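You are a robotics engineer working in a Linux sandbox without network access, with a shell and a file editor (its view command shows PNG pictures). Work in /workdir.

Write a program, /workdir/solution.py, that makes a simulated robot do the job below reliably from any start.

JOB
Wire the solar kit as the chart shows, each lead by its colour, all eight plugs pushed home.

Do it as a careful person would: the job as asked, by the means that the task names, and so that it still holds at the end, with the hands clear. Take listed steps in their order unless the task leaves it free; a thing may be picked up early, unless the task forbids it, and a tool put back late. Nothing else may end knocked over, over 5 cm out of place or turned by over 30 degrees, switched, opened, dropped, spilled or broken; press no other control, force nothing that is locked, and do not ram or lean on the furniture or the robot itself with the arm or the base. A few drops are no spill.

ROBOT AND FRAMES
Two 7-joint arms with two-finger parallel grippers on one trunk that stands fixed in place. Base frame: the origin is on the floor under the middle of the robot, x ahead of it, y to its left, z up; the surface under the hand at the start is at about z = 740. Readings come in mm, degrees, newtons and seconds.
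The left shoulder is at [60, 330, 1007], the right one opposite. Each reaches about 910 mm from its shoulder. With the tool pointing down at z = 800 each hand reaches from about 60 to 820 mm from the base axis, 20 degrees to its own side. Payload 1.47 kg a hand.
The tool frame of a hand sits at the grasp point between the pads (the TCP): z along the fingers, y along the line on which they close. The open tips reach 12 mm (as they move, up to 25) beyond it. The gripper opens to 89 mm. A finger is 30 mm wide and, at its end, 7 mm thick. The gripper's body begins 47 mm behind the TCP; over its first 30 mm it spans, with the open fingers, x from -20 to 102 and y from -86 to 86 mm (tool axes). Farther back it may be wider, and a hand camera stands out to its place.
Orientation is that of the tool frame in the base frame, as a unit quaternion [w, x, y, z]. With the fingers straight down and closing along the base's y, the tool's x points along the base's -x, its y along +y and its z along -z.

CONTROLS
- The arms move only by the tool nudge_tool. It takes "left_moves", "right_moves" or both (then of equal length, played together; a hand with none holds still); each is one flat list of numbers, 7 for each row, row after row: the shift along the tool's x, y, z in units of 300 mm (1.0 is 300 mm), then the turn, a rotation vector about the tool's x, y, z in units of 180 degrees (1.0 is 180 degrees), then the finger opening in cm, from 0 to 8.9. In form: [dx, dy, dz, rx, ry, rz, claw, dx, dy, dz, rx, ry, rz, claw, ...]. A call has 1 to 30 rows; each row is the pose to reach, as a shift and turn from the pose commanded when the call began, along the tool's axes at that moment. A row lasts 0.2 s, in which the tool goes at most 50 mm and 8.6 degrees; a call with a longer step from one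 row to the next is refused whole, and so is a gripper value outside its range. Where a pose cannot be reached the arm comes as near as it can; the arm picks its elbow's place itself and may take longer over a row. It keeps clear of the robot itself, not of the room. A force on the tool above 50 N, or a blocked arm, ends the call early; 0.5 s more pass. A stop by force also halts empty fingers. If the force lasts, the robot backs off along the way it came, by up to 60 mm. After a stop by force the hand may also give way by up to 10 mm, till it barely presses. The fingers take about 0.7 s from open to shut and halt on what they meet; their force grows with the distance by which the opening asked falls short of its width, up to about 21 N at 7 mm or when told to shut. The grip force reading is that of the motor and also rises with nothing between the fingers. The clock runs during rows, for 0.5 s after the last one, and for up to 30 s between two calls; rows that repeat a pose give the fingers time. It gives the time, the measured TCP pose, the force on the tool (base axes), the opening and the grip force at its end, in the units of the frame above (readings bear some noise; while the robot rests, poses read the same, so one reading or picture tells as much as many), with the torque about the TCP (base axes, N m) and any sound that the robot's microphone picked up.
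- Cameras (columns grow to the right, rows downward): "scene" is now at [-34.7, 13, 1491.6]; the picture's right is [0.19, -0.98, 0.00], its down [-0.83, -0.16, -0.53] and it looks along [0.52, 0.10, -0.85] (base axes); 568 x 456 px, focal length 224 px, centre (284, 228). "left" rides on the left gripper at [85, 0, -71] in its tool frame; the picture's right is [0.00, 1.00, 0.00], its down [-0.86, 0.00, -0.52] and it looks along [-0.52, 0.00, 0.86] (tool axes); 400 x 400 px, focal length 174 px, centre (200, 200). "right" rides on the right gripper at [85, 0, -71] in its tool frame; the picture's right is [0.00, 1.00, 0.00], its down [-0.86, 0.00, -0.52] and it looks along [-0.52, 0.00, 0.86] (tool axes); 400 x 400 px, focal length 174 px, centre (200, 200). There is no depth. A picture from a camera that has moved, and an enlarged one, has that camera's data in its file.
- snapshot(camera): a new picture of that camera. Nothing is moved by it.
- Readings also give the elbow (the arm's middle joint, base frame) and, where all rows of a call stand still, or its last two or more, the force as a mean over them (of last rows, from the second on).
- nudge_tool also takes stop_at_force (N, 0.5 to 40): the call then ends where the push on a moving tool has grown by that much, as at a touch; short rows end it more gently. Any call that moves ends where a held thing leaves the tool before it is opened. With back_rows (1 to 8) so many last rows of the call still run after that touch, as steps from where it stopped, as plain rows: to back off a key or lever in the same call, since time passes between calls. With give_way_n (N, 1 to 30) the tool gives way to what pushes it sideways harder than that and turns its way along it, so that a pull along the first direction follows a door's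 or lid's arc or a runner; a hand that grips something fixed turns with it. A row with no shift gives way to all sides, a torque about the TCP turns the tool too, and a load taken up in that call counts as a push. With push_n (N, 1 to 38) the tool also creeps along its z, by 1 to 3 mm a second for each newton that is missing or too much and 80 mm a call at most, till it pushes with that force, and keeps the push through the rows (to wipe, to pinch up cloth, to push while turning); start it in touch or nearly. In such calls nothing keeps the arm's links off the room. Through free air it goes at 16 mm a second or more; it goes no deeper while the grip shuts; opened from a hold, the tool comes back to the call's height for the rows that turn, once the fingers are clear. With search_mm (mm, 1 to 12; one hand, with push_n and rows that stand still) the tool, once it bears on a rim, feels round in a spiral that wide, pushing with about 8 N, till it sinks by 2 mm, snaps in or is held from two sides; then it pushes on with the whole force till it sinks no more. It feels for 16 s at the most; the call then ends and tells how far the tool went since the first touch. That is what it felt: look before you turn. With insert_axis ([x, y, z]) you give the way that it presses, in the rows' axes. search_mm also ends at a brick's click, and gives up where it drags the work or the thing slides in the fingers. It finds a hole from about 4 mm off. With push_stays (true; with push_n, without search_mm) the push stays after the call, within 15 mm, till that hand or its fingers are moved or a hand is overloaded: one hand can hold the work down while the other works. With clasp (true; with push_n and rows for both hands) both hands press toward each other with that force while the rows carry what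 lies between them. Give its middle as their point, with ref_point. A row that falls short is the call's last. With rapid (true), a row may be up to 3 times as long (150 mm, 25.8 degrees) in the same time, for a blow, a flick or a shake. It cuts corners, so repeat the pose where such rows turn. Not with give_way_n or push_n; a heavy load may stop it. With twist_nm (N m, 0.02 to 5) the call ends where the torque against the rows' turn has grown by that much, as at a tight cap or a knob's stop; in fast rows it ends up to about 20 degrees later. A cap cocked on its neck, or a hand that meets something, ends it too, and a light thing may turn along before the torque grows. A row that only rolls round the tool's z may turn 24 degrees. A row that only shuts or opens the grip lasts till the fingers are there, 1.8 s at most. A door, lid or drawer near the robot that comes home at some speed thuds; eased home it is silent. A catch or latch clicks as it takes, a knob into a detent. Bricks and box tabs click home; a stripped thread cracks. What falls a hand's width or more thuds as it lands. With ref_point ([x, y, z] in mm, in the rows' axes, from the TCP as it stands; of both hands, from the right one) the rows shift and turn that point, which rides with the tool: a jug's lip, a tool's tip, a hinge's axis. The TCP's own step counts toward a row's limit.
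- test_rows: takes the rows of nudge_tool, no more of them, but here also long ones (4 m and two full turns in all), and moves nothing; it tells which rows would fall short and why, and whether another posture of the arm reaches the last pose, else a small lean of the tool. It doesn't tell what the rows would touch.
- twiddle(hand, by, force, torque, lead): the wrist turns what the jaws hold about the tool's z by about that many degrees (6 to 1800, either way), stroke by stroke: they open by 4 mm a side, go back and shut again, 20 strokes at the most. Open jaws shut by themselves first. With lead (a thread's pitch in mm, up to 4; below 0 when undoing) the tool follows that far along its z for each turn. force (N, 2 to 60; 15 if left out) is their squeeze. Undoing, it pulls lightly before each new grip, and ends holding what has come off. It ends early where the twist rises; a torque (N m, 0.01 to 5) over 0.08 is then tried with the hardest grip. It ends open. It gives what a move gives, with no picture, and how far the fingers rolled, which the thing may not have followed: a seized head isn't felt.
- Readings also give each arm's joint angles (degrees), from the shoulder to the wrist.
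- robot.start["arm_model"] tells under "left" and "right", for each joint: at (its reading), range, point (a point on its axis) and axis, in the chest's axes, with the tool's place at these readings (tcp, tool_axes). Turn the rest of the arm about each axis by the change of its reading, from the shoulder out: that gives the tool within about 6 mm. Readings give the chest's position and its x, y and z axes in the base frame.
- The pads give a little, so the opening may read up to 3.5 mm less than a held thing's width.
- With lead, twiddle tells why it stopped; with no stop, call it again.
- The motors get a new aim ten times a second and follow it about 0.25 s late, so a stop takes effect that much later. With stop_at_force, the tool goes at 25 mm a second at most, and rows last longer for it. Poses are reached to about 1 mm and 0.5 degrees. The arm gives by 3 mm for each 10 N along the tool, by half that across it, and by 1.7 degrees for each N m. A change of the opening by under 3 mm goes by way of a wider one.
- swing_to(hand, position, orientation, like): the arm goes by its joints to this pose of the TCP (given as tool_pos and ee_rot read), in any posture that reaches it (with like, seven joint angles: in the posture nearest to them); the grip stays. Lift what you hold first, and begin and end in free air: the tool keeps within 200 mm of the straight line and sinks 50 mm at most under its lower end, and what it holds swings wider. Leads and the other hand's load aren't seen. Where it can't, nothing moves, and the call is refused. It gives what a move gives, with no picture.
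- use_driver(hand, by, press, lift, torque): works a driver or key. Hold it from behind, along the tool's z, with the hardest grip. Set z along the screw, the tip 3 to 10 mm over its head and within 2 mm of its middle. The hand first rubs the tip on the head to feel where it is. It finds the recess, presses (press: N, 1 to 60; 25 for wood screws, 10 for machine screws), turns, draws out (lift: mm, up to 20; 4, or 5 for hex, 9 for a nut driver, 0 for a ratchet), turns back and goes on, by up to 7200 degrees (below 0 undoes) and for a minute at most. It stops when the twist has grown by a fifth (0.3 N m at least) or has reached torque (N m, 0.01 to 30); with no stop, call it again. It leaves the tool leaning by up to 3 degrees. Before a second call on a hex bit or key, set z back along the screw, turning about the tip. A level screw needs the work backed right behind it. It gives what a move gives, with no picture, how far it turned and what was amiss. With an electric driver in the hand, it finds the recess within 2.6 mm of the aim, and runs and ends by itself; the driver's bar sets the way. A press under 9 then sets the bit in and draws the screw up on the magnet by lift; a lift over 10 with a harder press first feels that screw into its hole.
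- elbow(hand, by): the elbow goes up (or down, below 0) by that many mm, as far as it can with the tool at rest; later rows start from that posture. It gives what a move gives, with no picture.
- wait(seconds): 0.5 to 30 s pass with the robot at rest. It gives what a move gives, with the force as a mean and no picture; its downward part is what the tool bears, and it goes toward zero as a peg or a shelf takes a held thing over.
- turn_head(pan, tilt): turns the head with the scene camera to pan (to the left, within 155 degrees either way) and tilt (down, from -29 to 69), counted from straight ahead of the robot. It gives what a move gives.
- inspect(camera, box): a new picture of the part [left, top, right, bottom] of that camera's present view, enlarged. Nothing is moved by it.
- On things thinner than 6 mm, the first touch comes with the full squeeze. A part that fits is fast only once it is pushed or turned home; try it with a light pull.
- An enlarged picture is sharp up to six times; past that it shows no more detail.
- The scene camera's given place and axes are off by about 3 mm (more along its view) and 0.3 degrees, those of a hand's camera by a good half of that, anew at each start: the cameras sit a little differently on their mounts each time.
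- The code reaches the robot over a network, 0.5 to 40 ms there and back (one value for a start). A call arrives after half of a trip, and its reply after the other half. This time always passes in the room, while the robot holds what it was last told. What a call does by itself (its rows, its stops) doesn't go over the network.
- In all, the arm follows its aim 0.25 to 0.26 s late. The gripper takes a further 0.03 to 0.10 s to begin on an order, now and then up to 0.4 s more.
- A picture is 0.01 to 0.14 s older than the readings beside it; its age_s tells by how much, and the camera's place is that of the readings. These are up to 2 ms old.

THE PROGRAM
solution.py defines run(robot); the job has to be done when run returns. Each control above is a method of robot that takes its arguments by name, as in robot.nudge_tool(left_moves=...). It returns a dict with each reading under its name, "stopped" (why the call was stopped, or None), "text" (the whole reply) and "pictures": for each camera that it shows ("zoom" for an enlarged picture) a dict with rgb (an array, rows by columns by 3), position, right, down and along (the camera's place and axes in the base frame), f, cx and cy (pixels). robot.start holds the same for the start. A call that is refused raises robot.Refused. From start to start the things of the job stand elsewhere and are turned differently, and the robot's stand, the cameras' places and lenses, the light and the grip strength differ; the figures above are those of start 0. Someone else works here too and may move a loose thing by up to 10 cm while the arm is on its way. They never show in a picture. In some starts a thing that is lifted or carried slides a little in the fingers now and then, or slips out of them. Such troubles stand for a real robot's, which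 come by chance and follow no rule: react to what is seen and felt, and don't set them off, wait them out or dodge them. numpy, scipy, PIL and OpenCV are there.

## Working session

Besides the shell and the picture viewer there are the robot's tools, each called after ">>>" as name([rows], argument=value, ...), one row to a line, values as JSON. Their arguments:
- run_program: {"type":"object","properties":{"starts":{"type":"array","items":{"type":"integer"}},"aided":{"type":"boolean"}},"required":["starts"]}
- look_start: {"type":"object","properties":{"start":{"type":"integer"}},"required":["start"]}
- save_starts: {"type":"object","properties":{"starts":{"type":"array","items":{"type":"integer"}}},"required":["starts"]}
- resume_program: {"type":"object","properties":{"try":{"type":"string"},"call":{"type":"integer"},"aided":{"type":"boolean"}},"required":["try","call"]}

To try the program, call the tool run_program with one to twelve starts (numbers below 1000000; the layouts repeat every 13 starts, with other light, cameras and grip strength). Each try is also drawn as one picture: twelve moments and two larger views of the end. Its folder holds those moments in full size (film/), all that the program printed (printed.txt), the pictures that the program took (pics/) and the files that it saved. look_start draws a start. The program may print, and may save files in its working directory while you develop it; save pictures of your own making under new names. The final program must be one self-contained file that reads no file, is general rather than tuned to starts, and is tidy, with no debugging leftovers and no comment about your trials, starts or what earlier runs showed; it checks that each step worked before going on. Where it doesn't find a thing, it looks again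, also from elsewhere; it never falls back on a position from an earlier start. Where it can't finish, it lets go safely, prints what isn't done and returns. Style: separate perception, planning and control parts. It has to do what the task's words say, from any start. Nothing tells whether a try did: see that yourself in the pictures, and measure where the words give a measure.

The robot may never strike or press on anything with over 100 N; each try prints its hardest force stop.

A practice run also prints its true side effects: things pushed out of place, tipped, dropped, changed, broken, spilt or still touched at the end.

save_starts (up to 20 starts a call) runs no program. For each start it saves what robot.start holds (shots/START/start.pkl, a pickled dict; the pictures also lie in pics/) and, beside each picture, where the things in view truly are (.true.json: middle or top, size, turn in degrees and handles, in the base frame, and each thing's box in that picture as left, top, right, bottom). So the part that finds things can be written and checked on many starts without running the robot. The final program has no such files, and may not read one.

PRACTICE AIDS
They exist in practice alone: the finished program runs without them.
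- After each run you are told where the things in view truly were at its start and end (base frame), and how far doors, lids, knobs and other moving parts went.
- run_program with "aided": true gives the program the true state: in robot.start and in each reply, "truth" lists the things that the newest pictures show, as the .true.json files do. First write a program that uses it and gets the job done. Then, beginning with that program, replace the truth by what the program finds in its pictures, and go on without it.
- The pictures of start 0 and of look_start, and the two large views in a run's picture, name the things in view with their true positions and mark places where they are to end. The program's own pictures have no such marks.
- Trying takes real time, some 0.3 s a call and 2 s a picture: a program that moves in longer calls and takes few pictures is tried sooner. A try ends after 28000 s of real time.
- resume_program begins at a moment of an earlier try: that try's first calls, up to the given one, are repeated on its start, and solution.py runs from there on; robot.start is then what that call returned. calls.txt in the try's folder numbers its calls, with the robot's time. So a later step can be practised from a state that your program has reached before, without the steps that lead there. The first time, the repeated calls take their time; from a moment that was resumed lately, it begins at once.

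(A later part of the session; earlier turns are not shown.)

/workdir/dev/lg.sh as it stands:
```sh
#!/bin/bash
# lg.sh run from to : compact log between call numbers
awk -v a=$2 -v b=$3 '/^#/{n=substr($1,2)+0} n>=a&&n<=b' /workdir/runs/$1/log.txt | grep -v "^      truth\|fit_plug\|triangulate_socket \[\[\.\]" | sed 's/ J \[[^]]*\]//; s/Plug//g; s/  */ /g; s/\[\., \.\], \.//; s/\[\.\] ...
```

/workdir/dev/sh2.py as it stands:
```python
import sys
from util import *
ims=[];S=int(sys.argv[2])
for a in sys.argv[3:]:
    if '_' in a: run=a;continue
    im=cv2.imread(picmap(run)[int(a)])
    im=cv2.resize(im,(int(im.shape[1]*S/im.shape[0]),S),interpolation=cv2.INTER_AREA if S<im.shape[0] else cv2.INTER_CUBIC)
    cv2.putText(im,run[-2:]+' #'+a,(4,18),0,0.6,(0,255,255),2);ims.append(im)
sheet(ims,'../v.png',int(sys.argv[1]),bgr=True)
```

View /workdir/v.png

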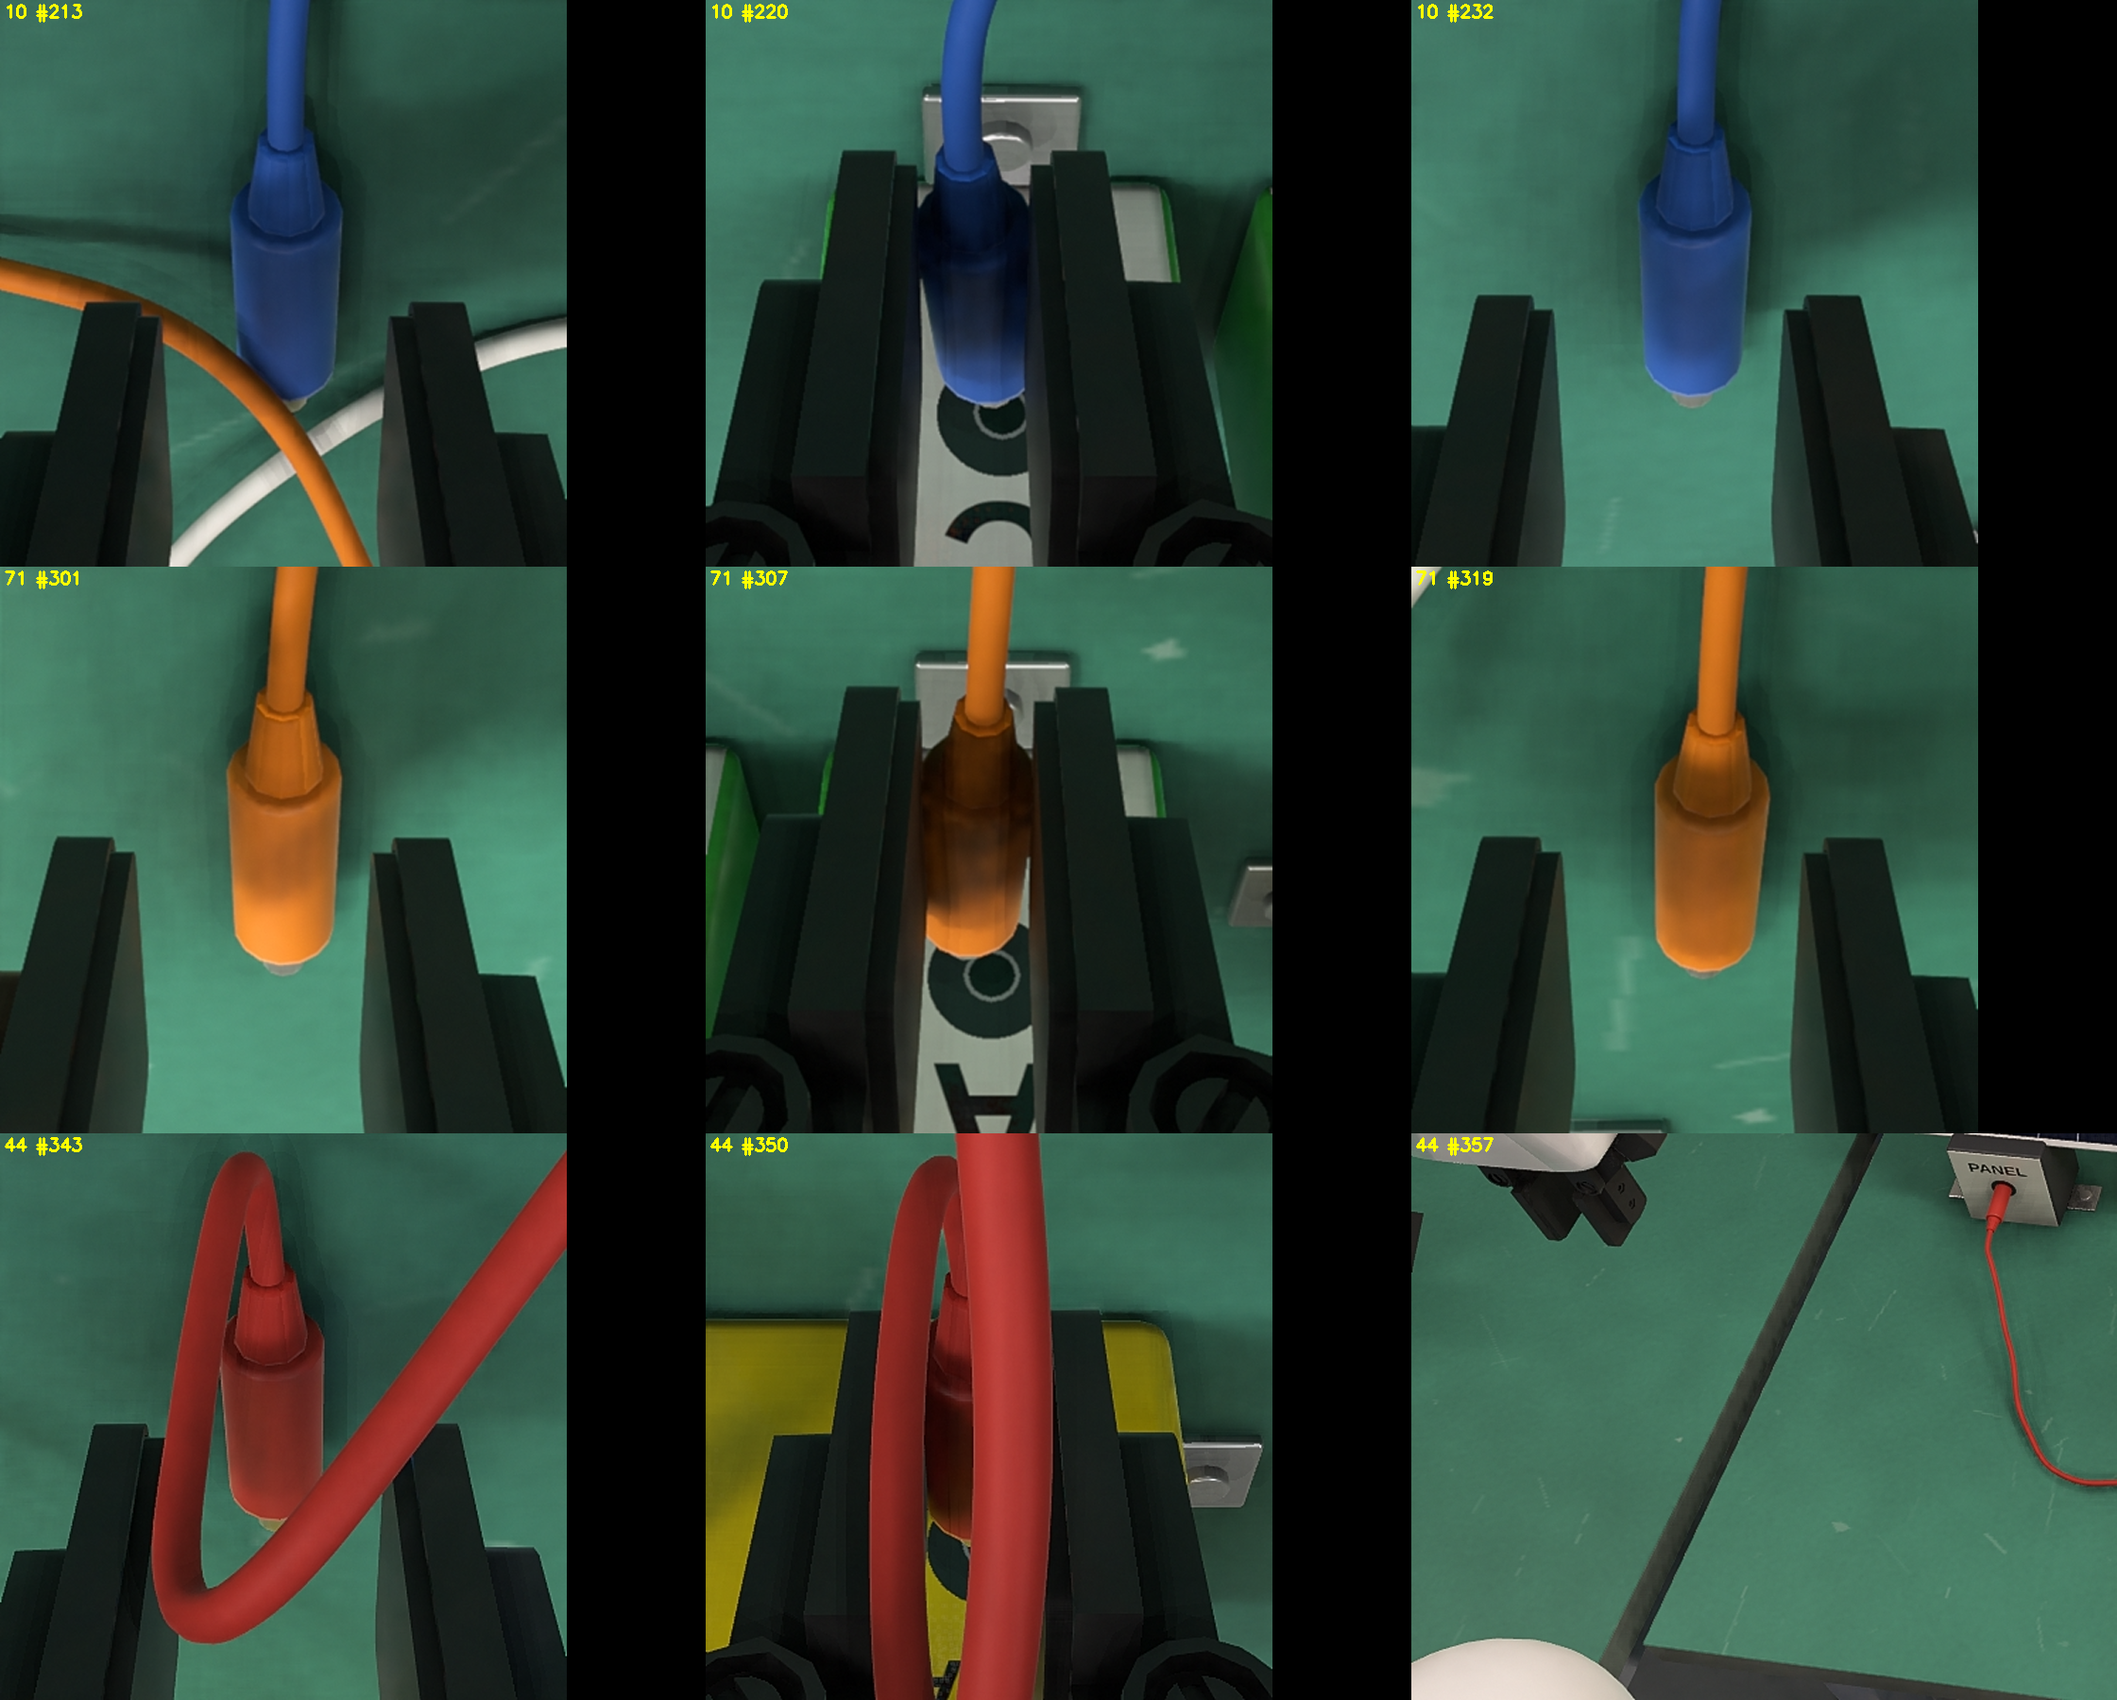

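```bash
cd /workdir/dev; python sh2.py 3 480 021_start864768 558 559 560 564 584 598; ./lg.sh 021_start864768 195 560 170 | grep -E "^>>|^!!|filled|pop|stopped" | grep -v ">> work"
```

```text
>> plug_in [., left, Task((red [383.7 308. 746. ] yaw 67.5 pitch 0.0) -> PANEL)]
 filled PANEL 2 3 A C
>> make_room [., left, Task((red [414.1 120.1 746. ] yaw 127.5 pitch 0.0) -> SOLAR)]
!! make_room the left hand stopped: out of reach
 filled PANEL 2 3 A C
>> make_room [., left, Task((white [476.1 88.2 746. ] yaw 30.0 pitch 0.0) -> B)]
 filled PANEL 2 3 A C
>> make_room [., right, Task((red [398.1 112. 746. ] yaw 127.5 pitch 0.0) -> SOLAR)]
#277 nudge r t352.3 n14 [ 329.6 -401.7 1021.3] F [ 0.2 -0.4 0.1] w 22.1 0.1 ['heard: pop']
 filled 2 3 A C
>> plug_in [., right, Task((white [358.1 86. 746. ] yaw 30.0 pitch 0.0) -> B)]
 filled 2 3 A B C
>> plug_in [., left, Task((white [424. 166.1 746. ] yaw 60.0 pitch 0.0) -> 1)]
 filled 1 2 3 A B C
>> make_room [., left, Task((red [523.9 204.2 746. ] yaw -150.0 pitch 0.0) -> PANEL)]
 filled 1 2 3 A B C
>> plug_in [., left, Task((red [428. 166.1 746. ] yaw -7.5 pitch 0.0) -> PANEL)]
 filled PANEL 1 2 3 A B C
>> make_room [., right, Task((red [344.3 -8.1 746. ] yaw -127.5 pitch 0.0) -> SOLAR)]
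#418 nudge r t534.7 n18 [353.2 56.9 805.1] F [ 2.2 -1.1 -0.1] w 12.0 23.9 stopped in row 11 (right hand): the force on the tool changed by as much as was asked; the comma
!! make_room the right hand stopped: the force on the tool changed by as much as was asked
#420 nudge r t539.0 n13 [ 320.9 -395.4 1017.3] F [-0.9 -0.1 -1.2] w 21.5 0.1 ['heard: pop, pop, thud']
 filled 1 3 A B C
>> make_room [., left, Task((red [510. 158.2 746. ] yaw 0.0 pitch 0.0) -> PANEL)]
 filled 1 3 A B C
>> make_room [., right, Task((blue [466.4 -75.9 746. ] yaw -22.5 pitch 0.0) -> 2)]
 filled 1 3 A B C
>> plug_in [., left, Task((blue [440.3 -35.9 746. ] yaw -22.5 pitch 0.0) -> 2)]
 filled 1 2 3 A B C
>> plug_in [., left, Task((red [427.9 204.1 746. ] yaw 15.0 pitch 0.0) -> PANEL)]
 filled PANEL 1 2 3 A B C
>> plug_in [., left, Task((red [356.3 -6. 746. ] yaw -67.5 pitch 0.0) -> SOLAR)]
#555 nudge l t707.5 n2 [515.2 161.1 811. ] F [-1.5 0.1 1.5] w 0.1 19.4 stopped in row 2 (left hand): the held thing left the tool; the commanded pose is now the measured 
!! push_in the left hand stopped: the held thing left the tool
>> put_down [., left, Pose([414.5 273.1 769.1])]
!! plug_in the left hand stopped: the held thing left the tool
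 filled PANEL SOLAR 1 2 3 A B C
>> secure [., left, Socket(PANEL [537.7 333.3 779. ] {'left': array([538.5, 334. , 778.5])})]
```

View /workdir/v.png

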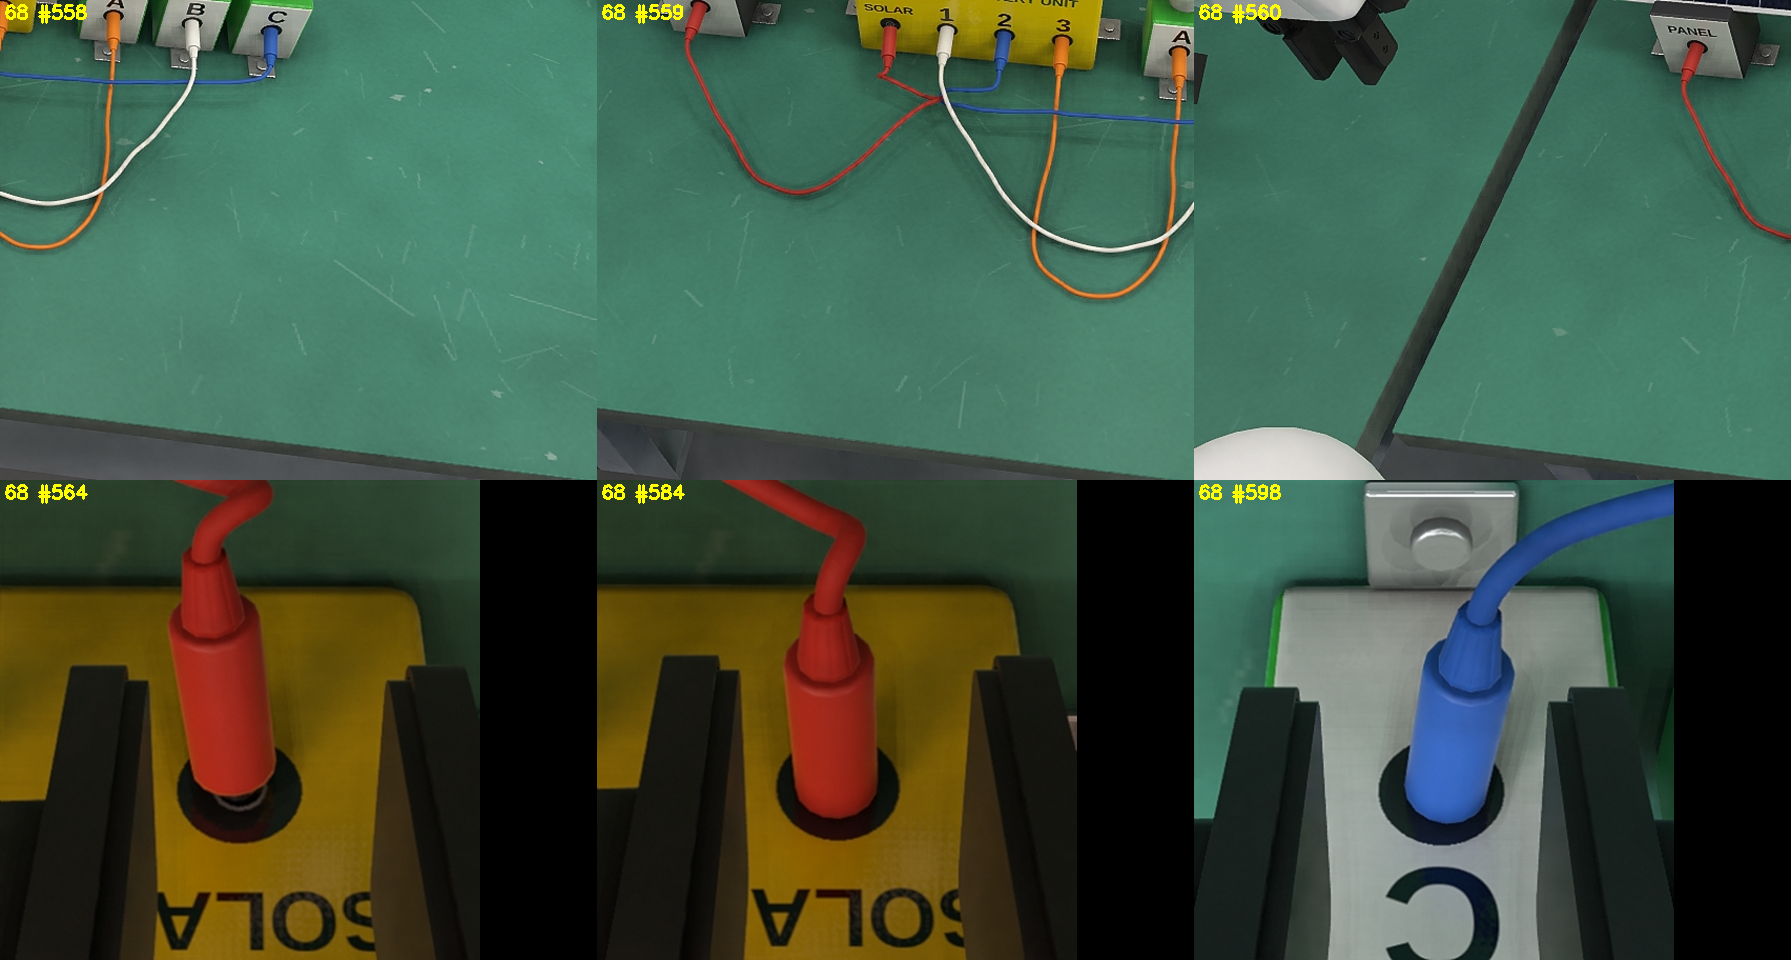

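```bash
cd /workdir/dev; ./lg.sh 021_start864768 229 280 220; echo; ./lg.sh 021_start864768 404 424 220; grep -c "pop" ../runs/0{13,14,15,21}*/log.txt 2>/dev/null | grep -v ":0"
```

```text
#229 inspect scene
#230 inspect scene
#231 inspect scene
 filled PANEL 2 3 A C
 = order SOLAR:3.8 1:7.4 B:5.6
 = no room (red [414.1 120.1 746. ] yaw 127.5 pitch 0.0)
 = no room (white [426. 174.1 746. ] yaw 37.5 pitch 0.0)
#232 test left every row is in reach
>> make_room [., left, Task((red [414.1 120.1 746. ] yaw 127.5 pitch 0.0) -> SOLAR)]
#233 nudge l t288.1 n12 [449.4 117.9 900. ] F [-0.4 -0.4 0.3] w 21.7 0.0 
#234 inspect left
 = shifts 20 30 lift [417.1 116.7]->[387.1 94. ] | 40 lift [417.1 116.7]->[387.1 94. ] | 45 tow [430.3 93.1]->[372.5 60.3]
#235 test left every row is in reach
#236 nudge l t290.8 n10 [417.1 116.2 786.2] F [0.1 0.4 0.2] w 21.7 0.0 
#237 nudge l t292.0 n1 [416.9 116.8 772.1] F [-0.9 0. 0.4] w 21.7 0.0 
#238 nudge l t292.9 n2 [416.9 115.3 768.5] F [0. 0.1 1.5] w 21.7 0.1 
#239 nudge l t293.8 n2 [417.2 116.7 768.5] F [-0.9 -2.1 2. ] w 21.7 0.0 
#240 nudge l t294.8 n2 [417.2 116.6 768.4] F [-1.2 -1.3 5.1] w 21.7 0.6 
#241 nudge l t295.7 n2 [417.2 116.7 768.5] F [-0.1 -1.9 3. ] w 21.7 0.8 
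#242 nudge l t296.8 n2 [416.1 116.8 768.3] F [-0.6 -1.5 2.6] w 12.2 24.2 
#243 nudge l t299.4 n17 [413.1 112.4 803.8] F [0.1 1.1 0.5] w 12.2 23.4 ['left hand out of reach, approached as far as the arm can: row 4 (row 4: joint 7 at its end (1 is at the shoulder); short by 2.0 mm and 6.0 degrees
!! make_room the left hand stopped: out of reach
#244 nudge l t300.5 n2 [413.1 112.5 803.6] F [-0.5 0.1 0.5] w 21.4 0.0 
#245 nudge l t303.5 n12 [ 329.2 430.1 1020. ] F [-0.2 1.2 -0.1] w 21.4 0.1 
#246 swing l t304.6 n0 [ 329.9 430.3 1020.5] F [-0.4 -0.4 -0.6] w 21.4 0.0 
>> work [.]
#247 inspect scene
#248 inspect scene
#249 inspect scene
 filled PANEL 2 3 A C
 = order SOLAR:4.5 1:6.0 B:4.3
 = no room (red [446.2 54.1 746. ] yaw -52.5 pitch 0.0)
 = no room (white [430. 176.1 746. ] yaw 30.0 pitch 0.0)
#250 test left every row is in reach
>> make_room [., left, Task((white [476.1 88.2 746. ] yaw 30.0 pitch 0.0) -> B)]
#251 nudge l t308.7 n13 [467.8 87.5 901.5] F [-0.4 -0.8 0.2] w 21.4 0.1 
#252 inspect left
 = shifts 41 50 tow [409.4 51.5]->[285. 57.3] | 53 tow [400.7 46.6]->[275.7 55.6] | 67 tow [409.4 51.5]->[285. 57.3]
#253 test left every row is in reach
#254 nudge l t310.6 n6 [411.6 53.1 784.6] F [ 0. -0.5 -0.4] w 21.4 0.1 
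#255 nudge l t311.8 n1 [409.7 51. 769.9] F [ 0.3 -1.1 0. ] w 21.4 0.0 
#256 nudge l t312.7 n2 [409.4 51.2 765.5] F [ 0.3 -0.4 0.3] w 21.4 0.1 
#257 nudge l t313.9 n2 [409.4 51.1 765.6] F [ 0.4 -0.2 -0.3] w 2.7 24.6 
#258 nudge l t320.4 n5 [286.4 56.8 771.3] F [ 1.3 -0.9 0.6] w 2.7 23.9 
#259 nudge l t321.5 n2 [286. 57. 771.3] F [-1.2 -0.6 -0.1] w 22.2 0.1 
#260 nudge l t325.4 n13 [ 332.7 431.3 1023.1] F [ 0.1 -0.6 0.7] w 22.2 0.0 
#261 swing l t326.4 n0 [ 329.9 430.1 1020. ] F [ 0.5 -0.8 -0.2] w 22.2 0.1 
>> work [.]
#262 inspect scene
#263 inspect scene
#264 inspect scene
 filled PANEL 2 3 A C
 = order SOLAR:3.2 1:6.2 B:4.4
 = no room (red [398.1 112. 746. ] yaw 127.5 pitch 0.0)
 = no room (white [428. 174.1 746. ] yaw 30.0 pitch 0.0)
#265 test right every row is in reach
>> make_room [., right, Task((red [398.1 112. 746. ] yaw 127.5 pitch 0.0) -> SOLAR)]
#266 nudge r t331.1 n16 [432.4 113.1 903.3] F [-0.3 0.1 -0.3] w 21.6 0.0 
#267 inspect right
 = shifts 13 72 tow [429. 70.8]->[414.1 23.8] | 82 tow [423.2 79. ]->[399.1 22. ] | 84 tow [429. 70.8]->[414.1 23.8]
#268 test right every row is in reach
#269 nudge r t333.7 n9 [427.1 74.8 786.1] F [ 0.6 -0.3 0.7] w 21.6 0.1 
#270 nudge r t335.0 n1 [431. 71.2 768.9] F [ 0.6 -0.5 2. ] w 21.6 0.0 
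#271 nudge r t335.9 n2 [428.9 69.9 767.9] F [ 0.2 -1.4 3.5] w 21.9 0.1 
#272 nudge r t336.9 n2 [429.7 70.3 767.9] F [-0.4 -1.2 8.4] w 22.4 0.7 
#273 nudge r t337.8 n2 [429.6 70.2 767.9] F [-0.5 -0.2 6.1] w 22.0 0.1 
#274 nudge r t343.5 n2 [427.6 69.5 767.9] F [-3.2 -2.3 9. ] w 2.9 5.5 
#275 nudge r t347.1 n4 [414.6 25.9 770.4] F [1.1 1.5 2. ] w 2.9 5.2 
#276 nudge r t348.2 n2 [414.2 25.8 769.5] F [ 0.7 -0.1 0.1] w 21.4 0.1 
#277 nudge r t352.3 n14 [ 329.6 -401.7 1021.3] F [ 0.2 -0.4 0.1] w 22.1 0.1 ['heard: pop']
#278 swing r t354.1 n0 [ 330.2 -399.9 1020.4] F [-0.3 0. -0.5] w 22.1 0.1 
>> work [.]
#279 inspect scene
#280 inspect scene

#404 inspect scene
#405 inspect scene
#406 inspect scene
 filled PANEL 1 2 3 A B C
 = order SOLAR:2.2
 = no room (red [344.3 -8.1 746. ] yaw -127.5 pitch 0.0)
#407 test right every row is in reach
>> make_room [., right, Task((red [344.3 -8.1 746. ] yaw -127.5 pitch 0.0) -> SOLAR)]
#408 nudge r t519.9 n13 [380.8 -10.1 901.5] F [-0.3 1.2 -0.4] w 21.9 0.1 
#409 inspect right
 = shifts 18 133 lift [345.3 -9.1]->[355.1 111. ] | 145 lift [345.3 -9.1]->[355.1 111. ] | 150 lift [352.6 0.5]->[343.1 110.9]
#410 test right right hand would fall short: row 5, 6 (row 5: joint 7 at its end (1 is at the shoulder); short by 79.0 mm and 85.0 degrees; another posture of the arm reaches the last pose)
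#411 test right every row is in reach
#412 nudge r t524.4 n18 [347.2 -8.8 789.7] F [-0.1 0.5 0.5] w 21.9 0.0 
#413 nudge r t525.7 n1 [343.2 -11. 770. ] F [ 0.2 -0.1 -0.2] w 21.9 0.0 
#414 nudge r t526.6 n2 [344.8 -8. 767.5] F [ 0.6 -0.7 0.1] w 21.9 0.1 
#415 nudge r t527.6 n2 [346.3 -9.8 767.6] F [-0.1 -0.6 0.2] w 21.9 0.1 
#416 nudge r t528.5 n2 [344.9 -9. 767.6] F [-1.1 0.3 0.5] w 21.9 0.0 
#417 nudge r t529.6 n2 [344.9 -8.9 767.9] F [-0.2 0.5 0.7] w 12.0 24.1 
#418 nudge r t534.7 n18 [353.2 56.9 805.1] F [ 2.2 -1.1 -0.1] w 12.0 23.9 stopped in row 11 (right hand): the force on the tool changed by as much as was asked; the commanded pose now lies on the row's line, as far along
!! make_room the right hand stopped: the force on the tool changed by as much as was asked
#419 nudge r t535.8 n2 [351.7 57.5 806. ] F [ 0.4 -0.5 0.5] w 21.5 0.0 
#420 nudge r t539.0 n13 [ 320.9 -395.4 1017.3] F [-0.9 -0.1 -1.2] w 21.5 0.1 ['heard: pop, pop, thud']
>> work [.]
#421 inspect scene
#422 inspect scene
#423 inspect scene
 filled 1 3 A B C
 = order PANEL:6.2 SOLAR:10.1 2:6.3
 = no room (red [302.5 -96.1 746. ] yaw -67.5 pitch 0.0)
#424 test left every row is in reach
>> make_room [., left, Task((red [510. 158.2 746. ] yaw 0.0 pitch 0.0) -> PANEL)]
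../runs/013_start26/log.txt:1
../runs/013_start35/log.txt:1
../runs/021_start864768/log.txt:2
```

```bash
cd /workdir/dev; sed -n 1,150p p3_control.py
```

```text
# ======================================================================================
# Control
# ======================================================================================

ROW_SECONDS = 0.2
ROWS_PER_CALL = 30
MOST_ROW_TURN = 8.0
STEADYING_ROWS = 3
TRAVEL_SPEED = 225.0
CARRY_SPEED = 125.0
FEED_STEP = 1.5
OPEN, SHUT = 22.0, 0.0
STOP_FORCE = 13.0
MOST_PUSH = 18.0
CABLE_PULL = 3.5

PARK_PLACES = {"left": (330.0, 430.0, 1020.0), "right": (330.0, -400.0, 1020.0)}
PARK_POSTURE = [55, -60, -45, 133, -40, 98, -155]


class Rig:
    """The robot with its newest readings."""

    def __init__(self, robot):
        self.robot = robot
        self.readings = dict(robot.start)

    def call(self, control, **arguments):
        try:
            reply = getattr(self.robot, control)(**arguments)
        except self.robot.Refused as refusal:
            raise Setback(f"{control} was refused: {refusal}") from refusal
        self.readings.update(reply)
        return reply

    def snapshot(self, camera):
        return View(self.call("snapshot", camera=camera)["pictures"][camera])

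    def zoom(self, camera, whole, points, error):
        """An enlarged view of some points, from a camera whose given place is off by `error`."""
        pixels = whole.project(np.asarray(points) + error)
        low = np.clip(np.floor(pixels.min(axis=0)), 0, whole.size - 20)
        high = np.clip(np.ceil(pixels.max(axis=0)), low + 20, whole.size)
        box = [int(value) for value in (*low, *high)]
        view = View(self.call("inspect", camera=camera, box=box)["pictures"]["zoom"])
        view.eye = view.eye - error
        return view


class Hand:
    """One arm. `goal` is the pose last commanded, from which the rows of a move count.

    `camera_error` is what is known to be wrong in its camera's given place, in the tool frame;
    `skew` is how far off the middle the camera still sees what is held between the fingers.
    """

    def __init__(self, rig, side):
        self.rig, self.side = rig, side
        self.goal, self.opening = self.pose, min(self.width, 89.0)
        self.park_joints, self.parked = None, False
        self.camera = View(rig.readings["pictures"][side])
        self.camera_eye = self.pose.to_tool(self.camera.eye)
        self.camera_axes = self.camera.axes @ self.pose.rotation
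        self.camera_error, self.skew = np.zeros(3), 0.0

    def reading(self, name):
        return np.array(self.rig.readings[f"{self.side}_{name}"], float)

    @property
    def pose(self):
        rotation = Rotation.from_quat(np.roll(self.reading("ee_rot"), -1))
        return Pose(self.reading("tool_pos"), rotation.as_matrix())

    @property
    def force(self):
        return self.reading("ft_force")

    @property
    def width(self):
        return float(self.reading("width"))

    def look(self, point, radius):
        """An enlarged view, from this hand's camera, of what is within a radius of a point."""
        self.camera.eye = self.pose.to_base(self.camera_eye)
        self.camera.axes = self.camera_axes @ self.pose.rotation.T
        across = radius * self.camera.axes[:2]
        return self.rig.zoom(self.side, self.camera, point + np.vstack([across, -across]),
                             self.pose.rotation @ self.camera_error)

    def rows(self, poses):
        rows = [(*self.goal.to_tool(pose.position) / 300, *self.goal.turn_to(pose) / 180,
                 self.opening / 10) for pose in poses]
        return {f"{self.side}_moves": np.ravel(rows).tolist()}

    def can_follow(self, route):
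        try:
            return "fall short" not in self.rig.call("test_rows", **self.rows(route))["text"]
        except Setback:
            return False

    def move(self, *route, speed=TRAVEL_SPEED, rest=0, touch=None):
        """Follows a route and rests for some rows at its end; returns the last reply's text.

        With `touch` (N) it goes slowly, and stops where it meets that force.
        """
        poses, last = [], self.goal
        for pose in route:
            count = max(np.linalg.norm(pose.position - last.position) / (speed * ROW_SECONDS),
                        np.linalg.norm(last.turn_to(pose)) / MOST_ROW_TURN, 1)
            shares = np.linspace(0, 1, int(np.ceil(count)) + 1)[1:]
            poses += [last.toward(pose, share) for share in shares]
            last = pose
        poses += [last] * rest
        options = {"stop_at_force": touch} if touch else {}
        self.parked = False
        for first in range(0, len(poses), ROWS_PER_CALL):
            part = poses[first:first + ROWS_PER_CALL]
            reply = self.rig.call("nudge_tool", **self.rows(part), **options)
            self.goal = part[-1]
            if reply["stopped"] or "out of reach" in reply["text"]:
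                self.goal = self.pose
                reason = str(reply["stopped"] or "out of reach").split(";")[0].split(": ")[-1]
                raise Setback(f"the {self.side} hand stopped: {reason}")
        return reply["text"]

    def shift(self, vector, **options):
        return self.move(self.goal.moved(vector), **options)

    def settle(self, pose, tolerance=0.6):
        """Takes out what the arm's measured position still differs from a pose nearby."""
        for _ in range(3):
            error = pose.position - self.pose.position
            if np.linalg.norm(error) < tolerance or self.force[2] > 3.5:
                return
            self.move(Pose(self.goal.position + error, pose.rotation), speed=30, rest=1)

    def lower(self, pose):
        """Goes the last short way down to a pose, and gives up at anything that is in the way."""
        near = pose.moved(2.5 * UP)
        with suppress(Setback):
            self.move(Pose(self.goal.position + near.position - self.pose.position, pose.rotation),
                      touch=4)
        if self.pose.position[2] > near.position[2] + 2.5 or self.force[2] > 4:
            raise Setback("something is under the fingers")
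        self.settle(pose)
        # Closing fingers reach a little farther, so they must not rest on the bench.
        if self.force[2] > 1.8:
            self.shift(0.8 * UP, rest=1)

    def set_fingers(self, opening):
```

```bash
cd /workdir/dev; cat p2_planning.py
```

```text
# ======================================================================================
# Planning
# ======================================================================================

SIDES = ("left", "right")

# The slightly open gripper, in its tool frame: the finger tips' forward corner, and all corners.
FINGER_CORNER = np.array([-15.0, 0.0, 25.0])
FINGER_WIDTH = 30.0
GRIPPER_CORNERS = np.array([(x, sign * y, z) for sign in (1, -1) for x, y, z in (
    (-15, 18, 25), (15, 18, 25), (-8, 63, -42), (8, 63, -42), (-22, 51, -47), (32, 51, -47),
    (-56, 18, -79), (-36, 50, -110), (110, 14, -80))])

# The fingers lean forward, so that the gripper's body stays clear of the devices.
LEAN = 16.0
FINGER_CLEARANCE = 0.9
GRIP_SETBACK = 5.0
PLUG_WIDTHS = (2 * PLUG_RADIUS - 3.6, 2 * PLUG_RADIUS + 1.2)
CABLE_WIDTHS = (0.3, 6.0)
DEVICE_HEIGHT = 155.0
CARRY_HEIGHT = 66.0
MOST_CROWDING = 0.03


@dataclass
class Pose:
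    position: np.ndarray
    rotation: np.ndarray

    def moved(self, shift):
        return Pose(self.position + shift, self.rotation)

    def to_base(self, local):
        return self.position + local @ self.rotation.T

    def to_tool(self, points):
        return (points - self.position) @ self.rotation

    def turn_to(self, other):
        """The rotation vector, in this pose's axes, that leads to the other."""
        return Rotation.from_matrix(self.rotation.T @ other.rotation).as_rotvec(degrees=True)

    def toward(self, other, share):
        turn = Rotation.from_rotvec(share * self.turn_to(other), degrees=True).as_matrix()
        return Pose(self.position + share * (other.position - self.position), self.rotation @ turn)

    def take(self, plug):
        """A plug of the base frame in this tool frame."""
        return Plug(plug.colour, self.to_tool(plug.centre), plug.axis @ self.rotation)

    def carry(self, held):
        """A plug of this tool frame in the base frame."""
        return Plug(held.colour, self.to_base(held.centre), self.rotation @ held.axis)


def attitude(direction, lean):
    """The tool's axes with the fingers down, leaning toward a direction and closing across it."""
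    turn = Rotation.from_euler("ZY", (yaw_of(direction), -lean), degrees=True)
    return turn.as_matrix() @ np.diag([-1.0, 1.0, -1.0])


def finger_pose(corner, direction, lean=LEAN):
    """The pose that puts the finger tips' forward corner at a point."""
    rotation = attitude(direction, lean)
    return Pose(corner - rotation @ FINGER_CORNER, rotation)


def bench_pose(corner, direction, lean=LEAN):
    """As `finger_pose`, at the height where the finger tips just clear the bench."""
    height = BENCH_Z + FINGER_CLEARANCE + FINGER_WIDTH * np.sin(np.radians(max(lean, 0)))
    return finger_pose(at_height(corner, height), direction, lean)


def grasp_pose(plug):
    """The grip on a lying plug with which it can be plugged in."""
    slant = plug.pitch if abs(plug.pitch) > 3 else 0
    return bench_pose(plug.at(PLUG_FRONT - GRIP_SETBACK), plug.axis, LEAN + slant)


def sleeve_pose(plug):
    """The grip behind a plug's body, from where the fingers push against its shoulder."""
    return finger_pose(plug.at(PLUG_REAR - 0.5) - (PLUG_RADIUS + 5) * UP, plug.axis)


def pinch_pose(point, direction):
    """The upright grip on a part of a lead that runs in this direction, or against it."""
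    return bench_pose(point + FINGER_WIDTH / 2 * direction, direction, lean=0)


def hover_pose(grasp, kit):
    """A viewpoint above a grasp and beside it, on the side away from the devices."""
    aside = grasp.rotation[:, 1]
    return grasp.moved(65 * UP - np.copysign(55, aside @ kit.inward) * aside)


def overview_pose(plug, kit):
    """A viewpoint from which the hand's camera sees a plug and its cable past the fingers."""
    ahead = min(50, kit.distance(plug.centre) - 55)
    return finger_pose(plug.centre + 130 * UP + ahead * kit.inward, kit.inward, lean=0)


def socket_viewpoint(socket, kit, left, height):
    corner = socket.position - 35 * kit.inward + left * kit.left + height * UP
    return finger_pose(corner, kit.inward)


def aiming_pose(held, tip, direction):
    """The pose that holds a plug level, pointing along a direction, with its tip at a point."""
    lean = np.degrees(np.arctan2(held.axis[2], -held.axis[0]))
    rotation = attitude(direction, np.clip(lean, LEAN - 3, LEAN + 8))
    return Pose(tip - rotation @ held.at(PLUG_TIP), rotation)


def carry_route(grasp, held, mouth, kit):
    """From a grasp over the seated plugs to where the plug is seen against its dark socket."""
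    before = aiming_pose(held, mouth - 22 * kit.inward + SOCKET_RADIUS * UP, kit.inward)
    rise = BENCH_Z + CARRY_HEIGHT - mouth[2] - SOCKET_RADIUS
    return [grasp.moved((CARRY_HEIGHT - PLUG_RADIUS) * UP),
            before.moved(rise * UP - 10 * kit.inward), before]


def device_clearance(pose, kit):
    """How far a hand at the bench stays in front of the devices."""
    corners = pose.to_base(GRIPPER_CORNERS)
    return kit.distance(corners[corners[:, 2] < BENCH_Z + DEVICE_HEIGHT]).min()


def has_room(pose, kit, margin=10):
    """Whether a hand at the bench keeps a margin to the devices and the plugs seated in them."""
    seated = [socket.seated_plug(kit.inward) for socket in kit.sockets if socket.filled]
    gaps = [np.hypot(*(plug.at(PLUG_TAIL) - pose.position)[:2]) - 36 for plug in seated]
    return min([device_clearance(pose, kit), *gaps]) > margin


def crowding(bench, clutter, centre, direction, length=(-17, 17)):
    """How much of the room that the fingers need on both sides of a part of a lead is taken."""
    beside = zone(length, (10.5, 19.5), 1.5)
    offsets = np.vstack([beside, beside * (1, -1)])
    return bench.cover(clutter, centre[None], [yaw_of(direction)], offsets).item()


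def covering(bench, clutter, centre, direction, width):
    """How much of a strip along a part of a lead, as long as the fingers are wide, is taken."""
    offsets = zone((-FINGER_WIDTH / 2, FINGER_WIDTH / 2), (-width / 2, width / 2), 1.5)
    return bench.cover(clutter, centre[None], [yaw_of(direction)], offsets).item()


def lies_free(bench, plug):
    """Whether no lead is in the way of a plug's grasp; the fingers' raised front clears a cable."""
    clutter, place = bench.clutter(), (plug.centre, plug.axis)
    taken = (crowding(bench, clutter, *place, (-20, -4))
             + covering(bench, bench.clutter(plug.colour), *place, PLUG_RADIUS))
    return taken < MOST_CROWDING and crowding(bench, clutter, *place, (-4, 12)) < 8 * MOST_CROWDING


def is_overlaid(view, plug):
    """Whether a hand's view shows another lead where the fingers would take it along."""
    patch = Bench([view], plug.centre, plug.axis, (60, 60))
    leads = patch.clutter(plug.colour) * (patch.classes != OTHER)
    return is_crossed(view, plug) or covering(patch, leads, plug.at(-4), plug.axis, 20) > 0.05


def hands_for(point, kit):
    """Both sides, the one nearer to a point of the kit first."""
    middle = np.median([socket.position @ kit.left for socket in kit.sockets])
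    return SIDES if point @ kit.left > middle else SIDES[::-1]


# ---- The order of the plugs ----------------------------------------------------------

@dataclass(eq=False)
class Task:
    """A lying plug and its socket, with its lead's other plug."""
    plug: Plug
    socket: Socket
    other_plug: Plug


def is_seated(plug, kit):
    """Whether a plug that seems to lie at the foot of the devices is one in a socket above."""
    seated = [socket.seated_plug(kit.inward) for socket in kit.sockets if socket.filled]
    return kit.distance(plug.centre) < 20 and any(plug.is_near(other, 60) for other in seated)


def open_tasks(plugs, kit):
    """Gives each of the lying plugs the empty socket of its colour on its side."""
    tasks = []
    for colour in COLOURS:
        sockets = kit.sockets_for(colour)
        empty = [socket for socket in sockets if not socket.filled]
        lying = [plug for plug in plugs if plug.colour == colour and not is_seated(plug, kit)]
        lying = sorted(lying[:len(empty)], key=lambda plug: -plug.centre @ kit.left)
        plug_for = dict(zip(empty, lying))
        for socket, other in (sockets, sockets[::-1]):
            if socket in plug_for:
                other_plug = plug_for.get(other, other.seated_plug(kit.inward))
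                tasks.append(Task(plug_for[socket], socket, other_plug))
    return tasks


def plugging_route(task, kit):
    """The main poses that a hand passes through in a task."""
    grasp, mouth = grasp_pose(task.plug), task.socket.position
    held = grasp.take(task.plug)
    return [socket_viewpoint(task.socket, kit, 0, 65), hover_pose(grasp, kit), grasp,
            *carry_route(grasp, held, mouth, kit),
            aiming_pose(held, mouth + 12 * kit.inward, kit.inward)]


def cable_shape(start, end, end_is_held=True):
    """A guess at how a cable lies between two plugs: a smooth curve of its length."""
    share = np.linspace(0, 1, 60)[:, None]
    weights = np.array([1, 3, 3, 1]) * share ** np.arange(4) * (1 - share) ** np.arange(4)[::-1]
    first, last = start.at(PLUG_TAIL), end.at(PLUG_TAIL)
    for handle in np.arange(20, CABLE_LENGTH, 10):
        bend = first - handle * start.axis
        cable = weights @ [first, bend, last - handle * end.axis if end_is_held
                           else bend + (last - first) / 3, last]
        if path_length(cable) > CABLE_LENGTH:
            break
    return cable


def swivelled(plug, seated):
    """A lying plug as its cable will turn it once the lead's other plug is seated."""
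    cable = cable_shape(seated, plug, end_is_held=False)
    return Plug(plug.colour, plug.centre, heading(yaw_of(plug.centre - cable[-12])))


def opening_cost(socket, other_plug, kit):
    """The trouble from filling a socket while its lead's other plug still lies on the bench."""
    span = socket.position - other_plug.centre
    drags_it = max(np.linalg.norm(span) / CABLE_LENGTH - 0.8, 0)
    crosses_it = np.clip(1 - span @ kit.own_side(socket) / 50, 0, 1.5)
    return 4 * (drags_it + crosses_it)


def order_costs(bench, tasks, kit):
    """For each task the trouble to be expected from cables in the way, if it is done first."""
    seated = {socket: socket.seated_plug(kit.inward) for socket in kit.sockets}
    lying = {task.socket: task.plug for task in tasks}
    other = {socket: kit.other_socket(socket) for socket in kit.sockets}
    turned = {socket: swivelled(plug, seated[other[socket]]) if other[socket] in lying else plug
              for socket, plug in lying.items()}
    leads = [lead for lead in map(kit.sockets_for, COLOURS)
             if all(socket.filled or socket in lying for socket in lead)]
    stacked = {(top, task.plug.colour) for task in tasks for top in bench.leads_over(task.plug)}

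    def plug_of(socket, waiting):
        if socket not in waiting:
            return seated[socket]
        return lying[socket] if other[socket] in waiting else turned[socket]

    @lru_cache(maxsize=None)
    def shape(first, second):
        return np.vstack([first.centre, cable_shape(first, second), second.centre])

    @lru_cache(maxsize=None)
    def awkwardness(plug):
        is_cramped = device_clearance(grasp_pose(plug), kit) < 15
        return 2.0 * is_cramped + 0.3 * (1 - plug.axis @ kit.inward)

    def trouble(socket, waiting):
        plug, other_plug = plug_of(socket, waiting), plug_of(other[socket], waiting)
        shapes = [shape(*(plug_of(end, waiting) for end in lead))
                  for lead in leads if socket not in lead] + [shape(plug, other_plug)[15:]]
        gaps = np.array([np.hypot(*(points - plug.at(-5)).T[:2]).min() for points in shapes])
        opening = opening_cost(socket, other_plug, kit) if other[socket] in waiting else 0
        half_done = sum(other[end] not in waiting for end in waiting - {socket})
        on_top = sum((end.colour, socket.colour) in stacked for end in waiting)
        return (np.exp(-(gaps / 40) ** 2).sum() + awkwardness(plug) + opening
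                + 0.1 * half_done + 0.3 * on_top)

    def cost(socket, waiting):
        return trouble(socket, waiting) + least_cost(waiting - {socket})

    @lru_cache(maxsize=None)
    def least_cost(waiting):
        return min((cost(socket, waiting) for socket in waiting), default=0)

    return [cost(task.socket, frozenset(lying)) for task in tasks]


# ---- Making room ---------------------------------------------------------------------

@dataclass
class Shift:
    """A way to move a plug: a pinch on its lead, the widths that may have, and where it goes."""
    cost: float
    grip: Pose
    widths: tuple
    route: list


def spot_costs(bench, task, kit):
    """For each place on the bench, how badly it suits a task's plug."""
    comes_along = np.linalg.norm(bench.points - task.plug.at(-15), axis=2) < 45
    clutter = np.where(comes_along, bench.clutter(task.plug.colour), bench.clutter())
    taken = cv2.GaussianBlur(cv2.blur(clutter, (44, 50)), (0, 0), 6)
    distance = kit.distance(bench.points)
    return 3000 * taken + 5 * (np.maximum(100 - distance, 0) + np.maximum(distance - 220, 0))


def free_spot(bench, task, kit, near):
    """A task's plug as it would lie, pointing at the devices, at a clear place near a point."""
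    from_other = bench.points - task.other_plug.centre
    distance = np.linalg.norm(bench.points - near, axis=2)
    # A cable loops if its plug is pushed back or past the other one, and must not come taut.
    costs = (spot_costs(bench, task, kit) + 0.5 * distance + 3 * np.maximum(35 - distance, 0)
             + 0.5 * np.maximum((near - bench.points) @ kit.inward, 0)
             + 2 * np.maximum(60 - from_other @ kit.own_side(task.socket), 0)
             + 3 * np.maximum(np.linalg.norm(from_other, axis=2) - 0.7 * CABLE_LENGTH, 0))
    middle = bench.points.reshape(-1, 3)[costs.argmin()]
    return Plug(task.plug.colour, at_height(middle, BENCH_Z + PLUG_RADIUS), kit.inward)


def lifts(bench, task, kit):
    """Ways to lift a plug onto a clear spot, with a pinch on its body that may rest on cables."""
    plug, spot = task.plug, free_spot(bench, task, kit, task.plug.centre)
    needed = (yaw_of(spot.axis) - yaw_of(plug.axis) + 180) % 360 - 180
    clutter, foreign, bulky = bench.clutter(), bench.clutter(plug.colour), bench.clutter(width=9)
    for along in (0, 12, -12):
        place = (plug.at(along), plug.axis)
        cost = (abs(along) + 100 * crowding(bench, clutter, *place)
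                + 1000 * crowding(bench, bulky, *place)
                + 1000 * covering(bench, foreign, *place, 2 * PLUG_RADIUS))
        for share, way in product((1, 0.5), (1, -1)):
            axis = heading(yaw_of(plug.axis) + share * needed)
            grip = pinch_pose(plug.at(along), way * plug.axis).moved(2 * UP)
            end = pinch_pose(spot.centre + along * axis, way * axis).moved(3.5 * UP)
            yield Shift(cost + 0.4 * (1 - share) * abs(needed) - 10 * way * plug.axis @ kit.inward,
                        grip, PLUG_WIDTHS, [grip.moved(35 * UP), end.moved(35 * UP), end])


def tows(bench, task, kit):
    """Ways to drag a plug to a clearer place by its cable, which then runs straight to the hand."""
    plug = task.plug
    ways = np.repeat([heading(yaw) for yaw in range(0, 360, 10)], 9, axis=0)
    drags = np.tile(np.linspace(40, 120, 9), 36)
    spots = plug.centre + drags[:, None] * ways
    costs = (bench.look_up(spot_costs(bench, task, kit), spots) + 0.3 * drags
             + 40 * (1 + ways @ kit.inward))
    clutter, foreign = bench.clutter(), bench.clutter(plug.colour)
    path = bench.follow_cable(plug, 0.6 * CABLE_LENGTH)
    for index in range(3, len(path) - 3, 2):
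        point = path[index - 2:index + 3].mean(axis=0)
        direction = unit(path[index - 3] - path[index + 3])
        length = path_length(path[:index + 1])
        ends = spots + 0.95 * (length - PLUG_TAIL) * ways
        spans = np.linalg.norm(ends - task.other_plug.at(PLUG_TAIL), axis=1)
        totals = (costs + 3 * np.maximum(spans - 0.85 * (CABLE_LENGTH - length), 0)
                  + 5 * np.maximum(kit.distance(ends) - 300, 0) + 40 * (1 + ways @ direction))
        taken = (crowding(bench, clutter, point, direction)
                 + covering(bench, foreign, point, direction, 3 * PLUG_RADIUS))
        for way in (direction, -direction):
            grip, end = pinch_pose(point, way), pinch_pose(ends[totals.argmin()], way).moved(4 * UP)
            cost = 30 + 0.3 * length + 1000 * taken + 0.3 * totals.min() - 10 * way @ kit.inward
            yield Shift(cost, grip, CABLE_WIDTHS, [grip.moved(14 * UP), end.moved(10 * UP), end])


def shifts(bench, task, kit, pinched):
    """The ways to move a plug, the best first; a pinch where one was tried before comes later."""
    def cost(shift):
        nearby = sum(np.linalg.norm(shift.grip.position - place) < 25 for place in pinched)
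        return shift.cost + 80 * nearby

    return sorted((shift for shift in (*lifts(bench, task, kit), *tows(bench, task, kit))
                   if has_room(shift.grip, kit) and has_room(shift.route[-1], kit)), key=cost)
```

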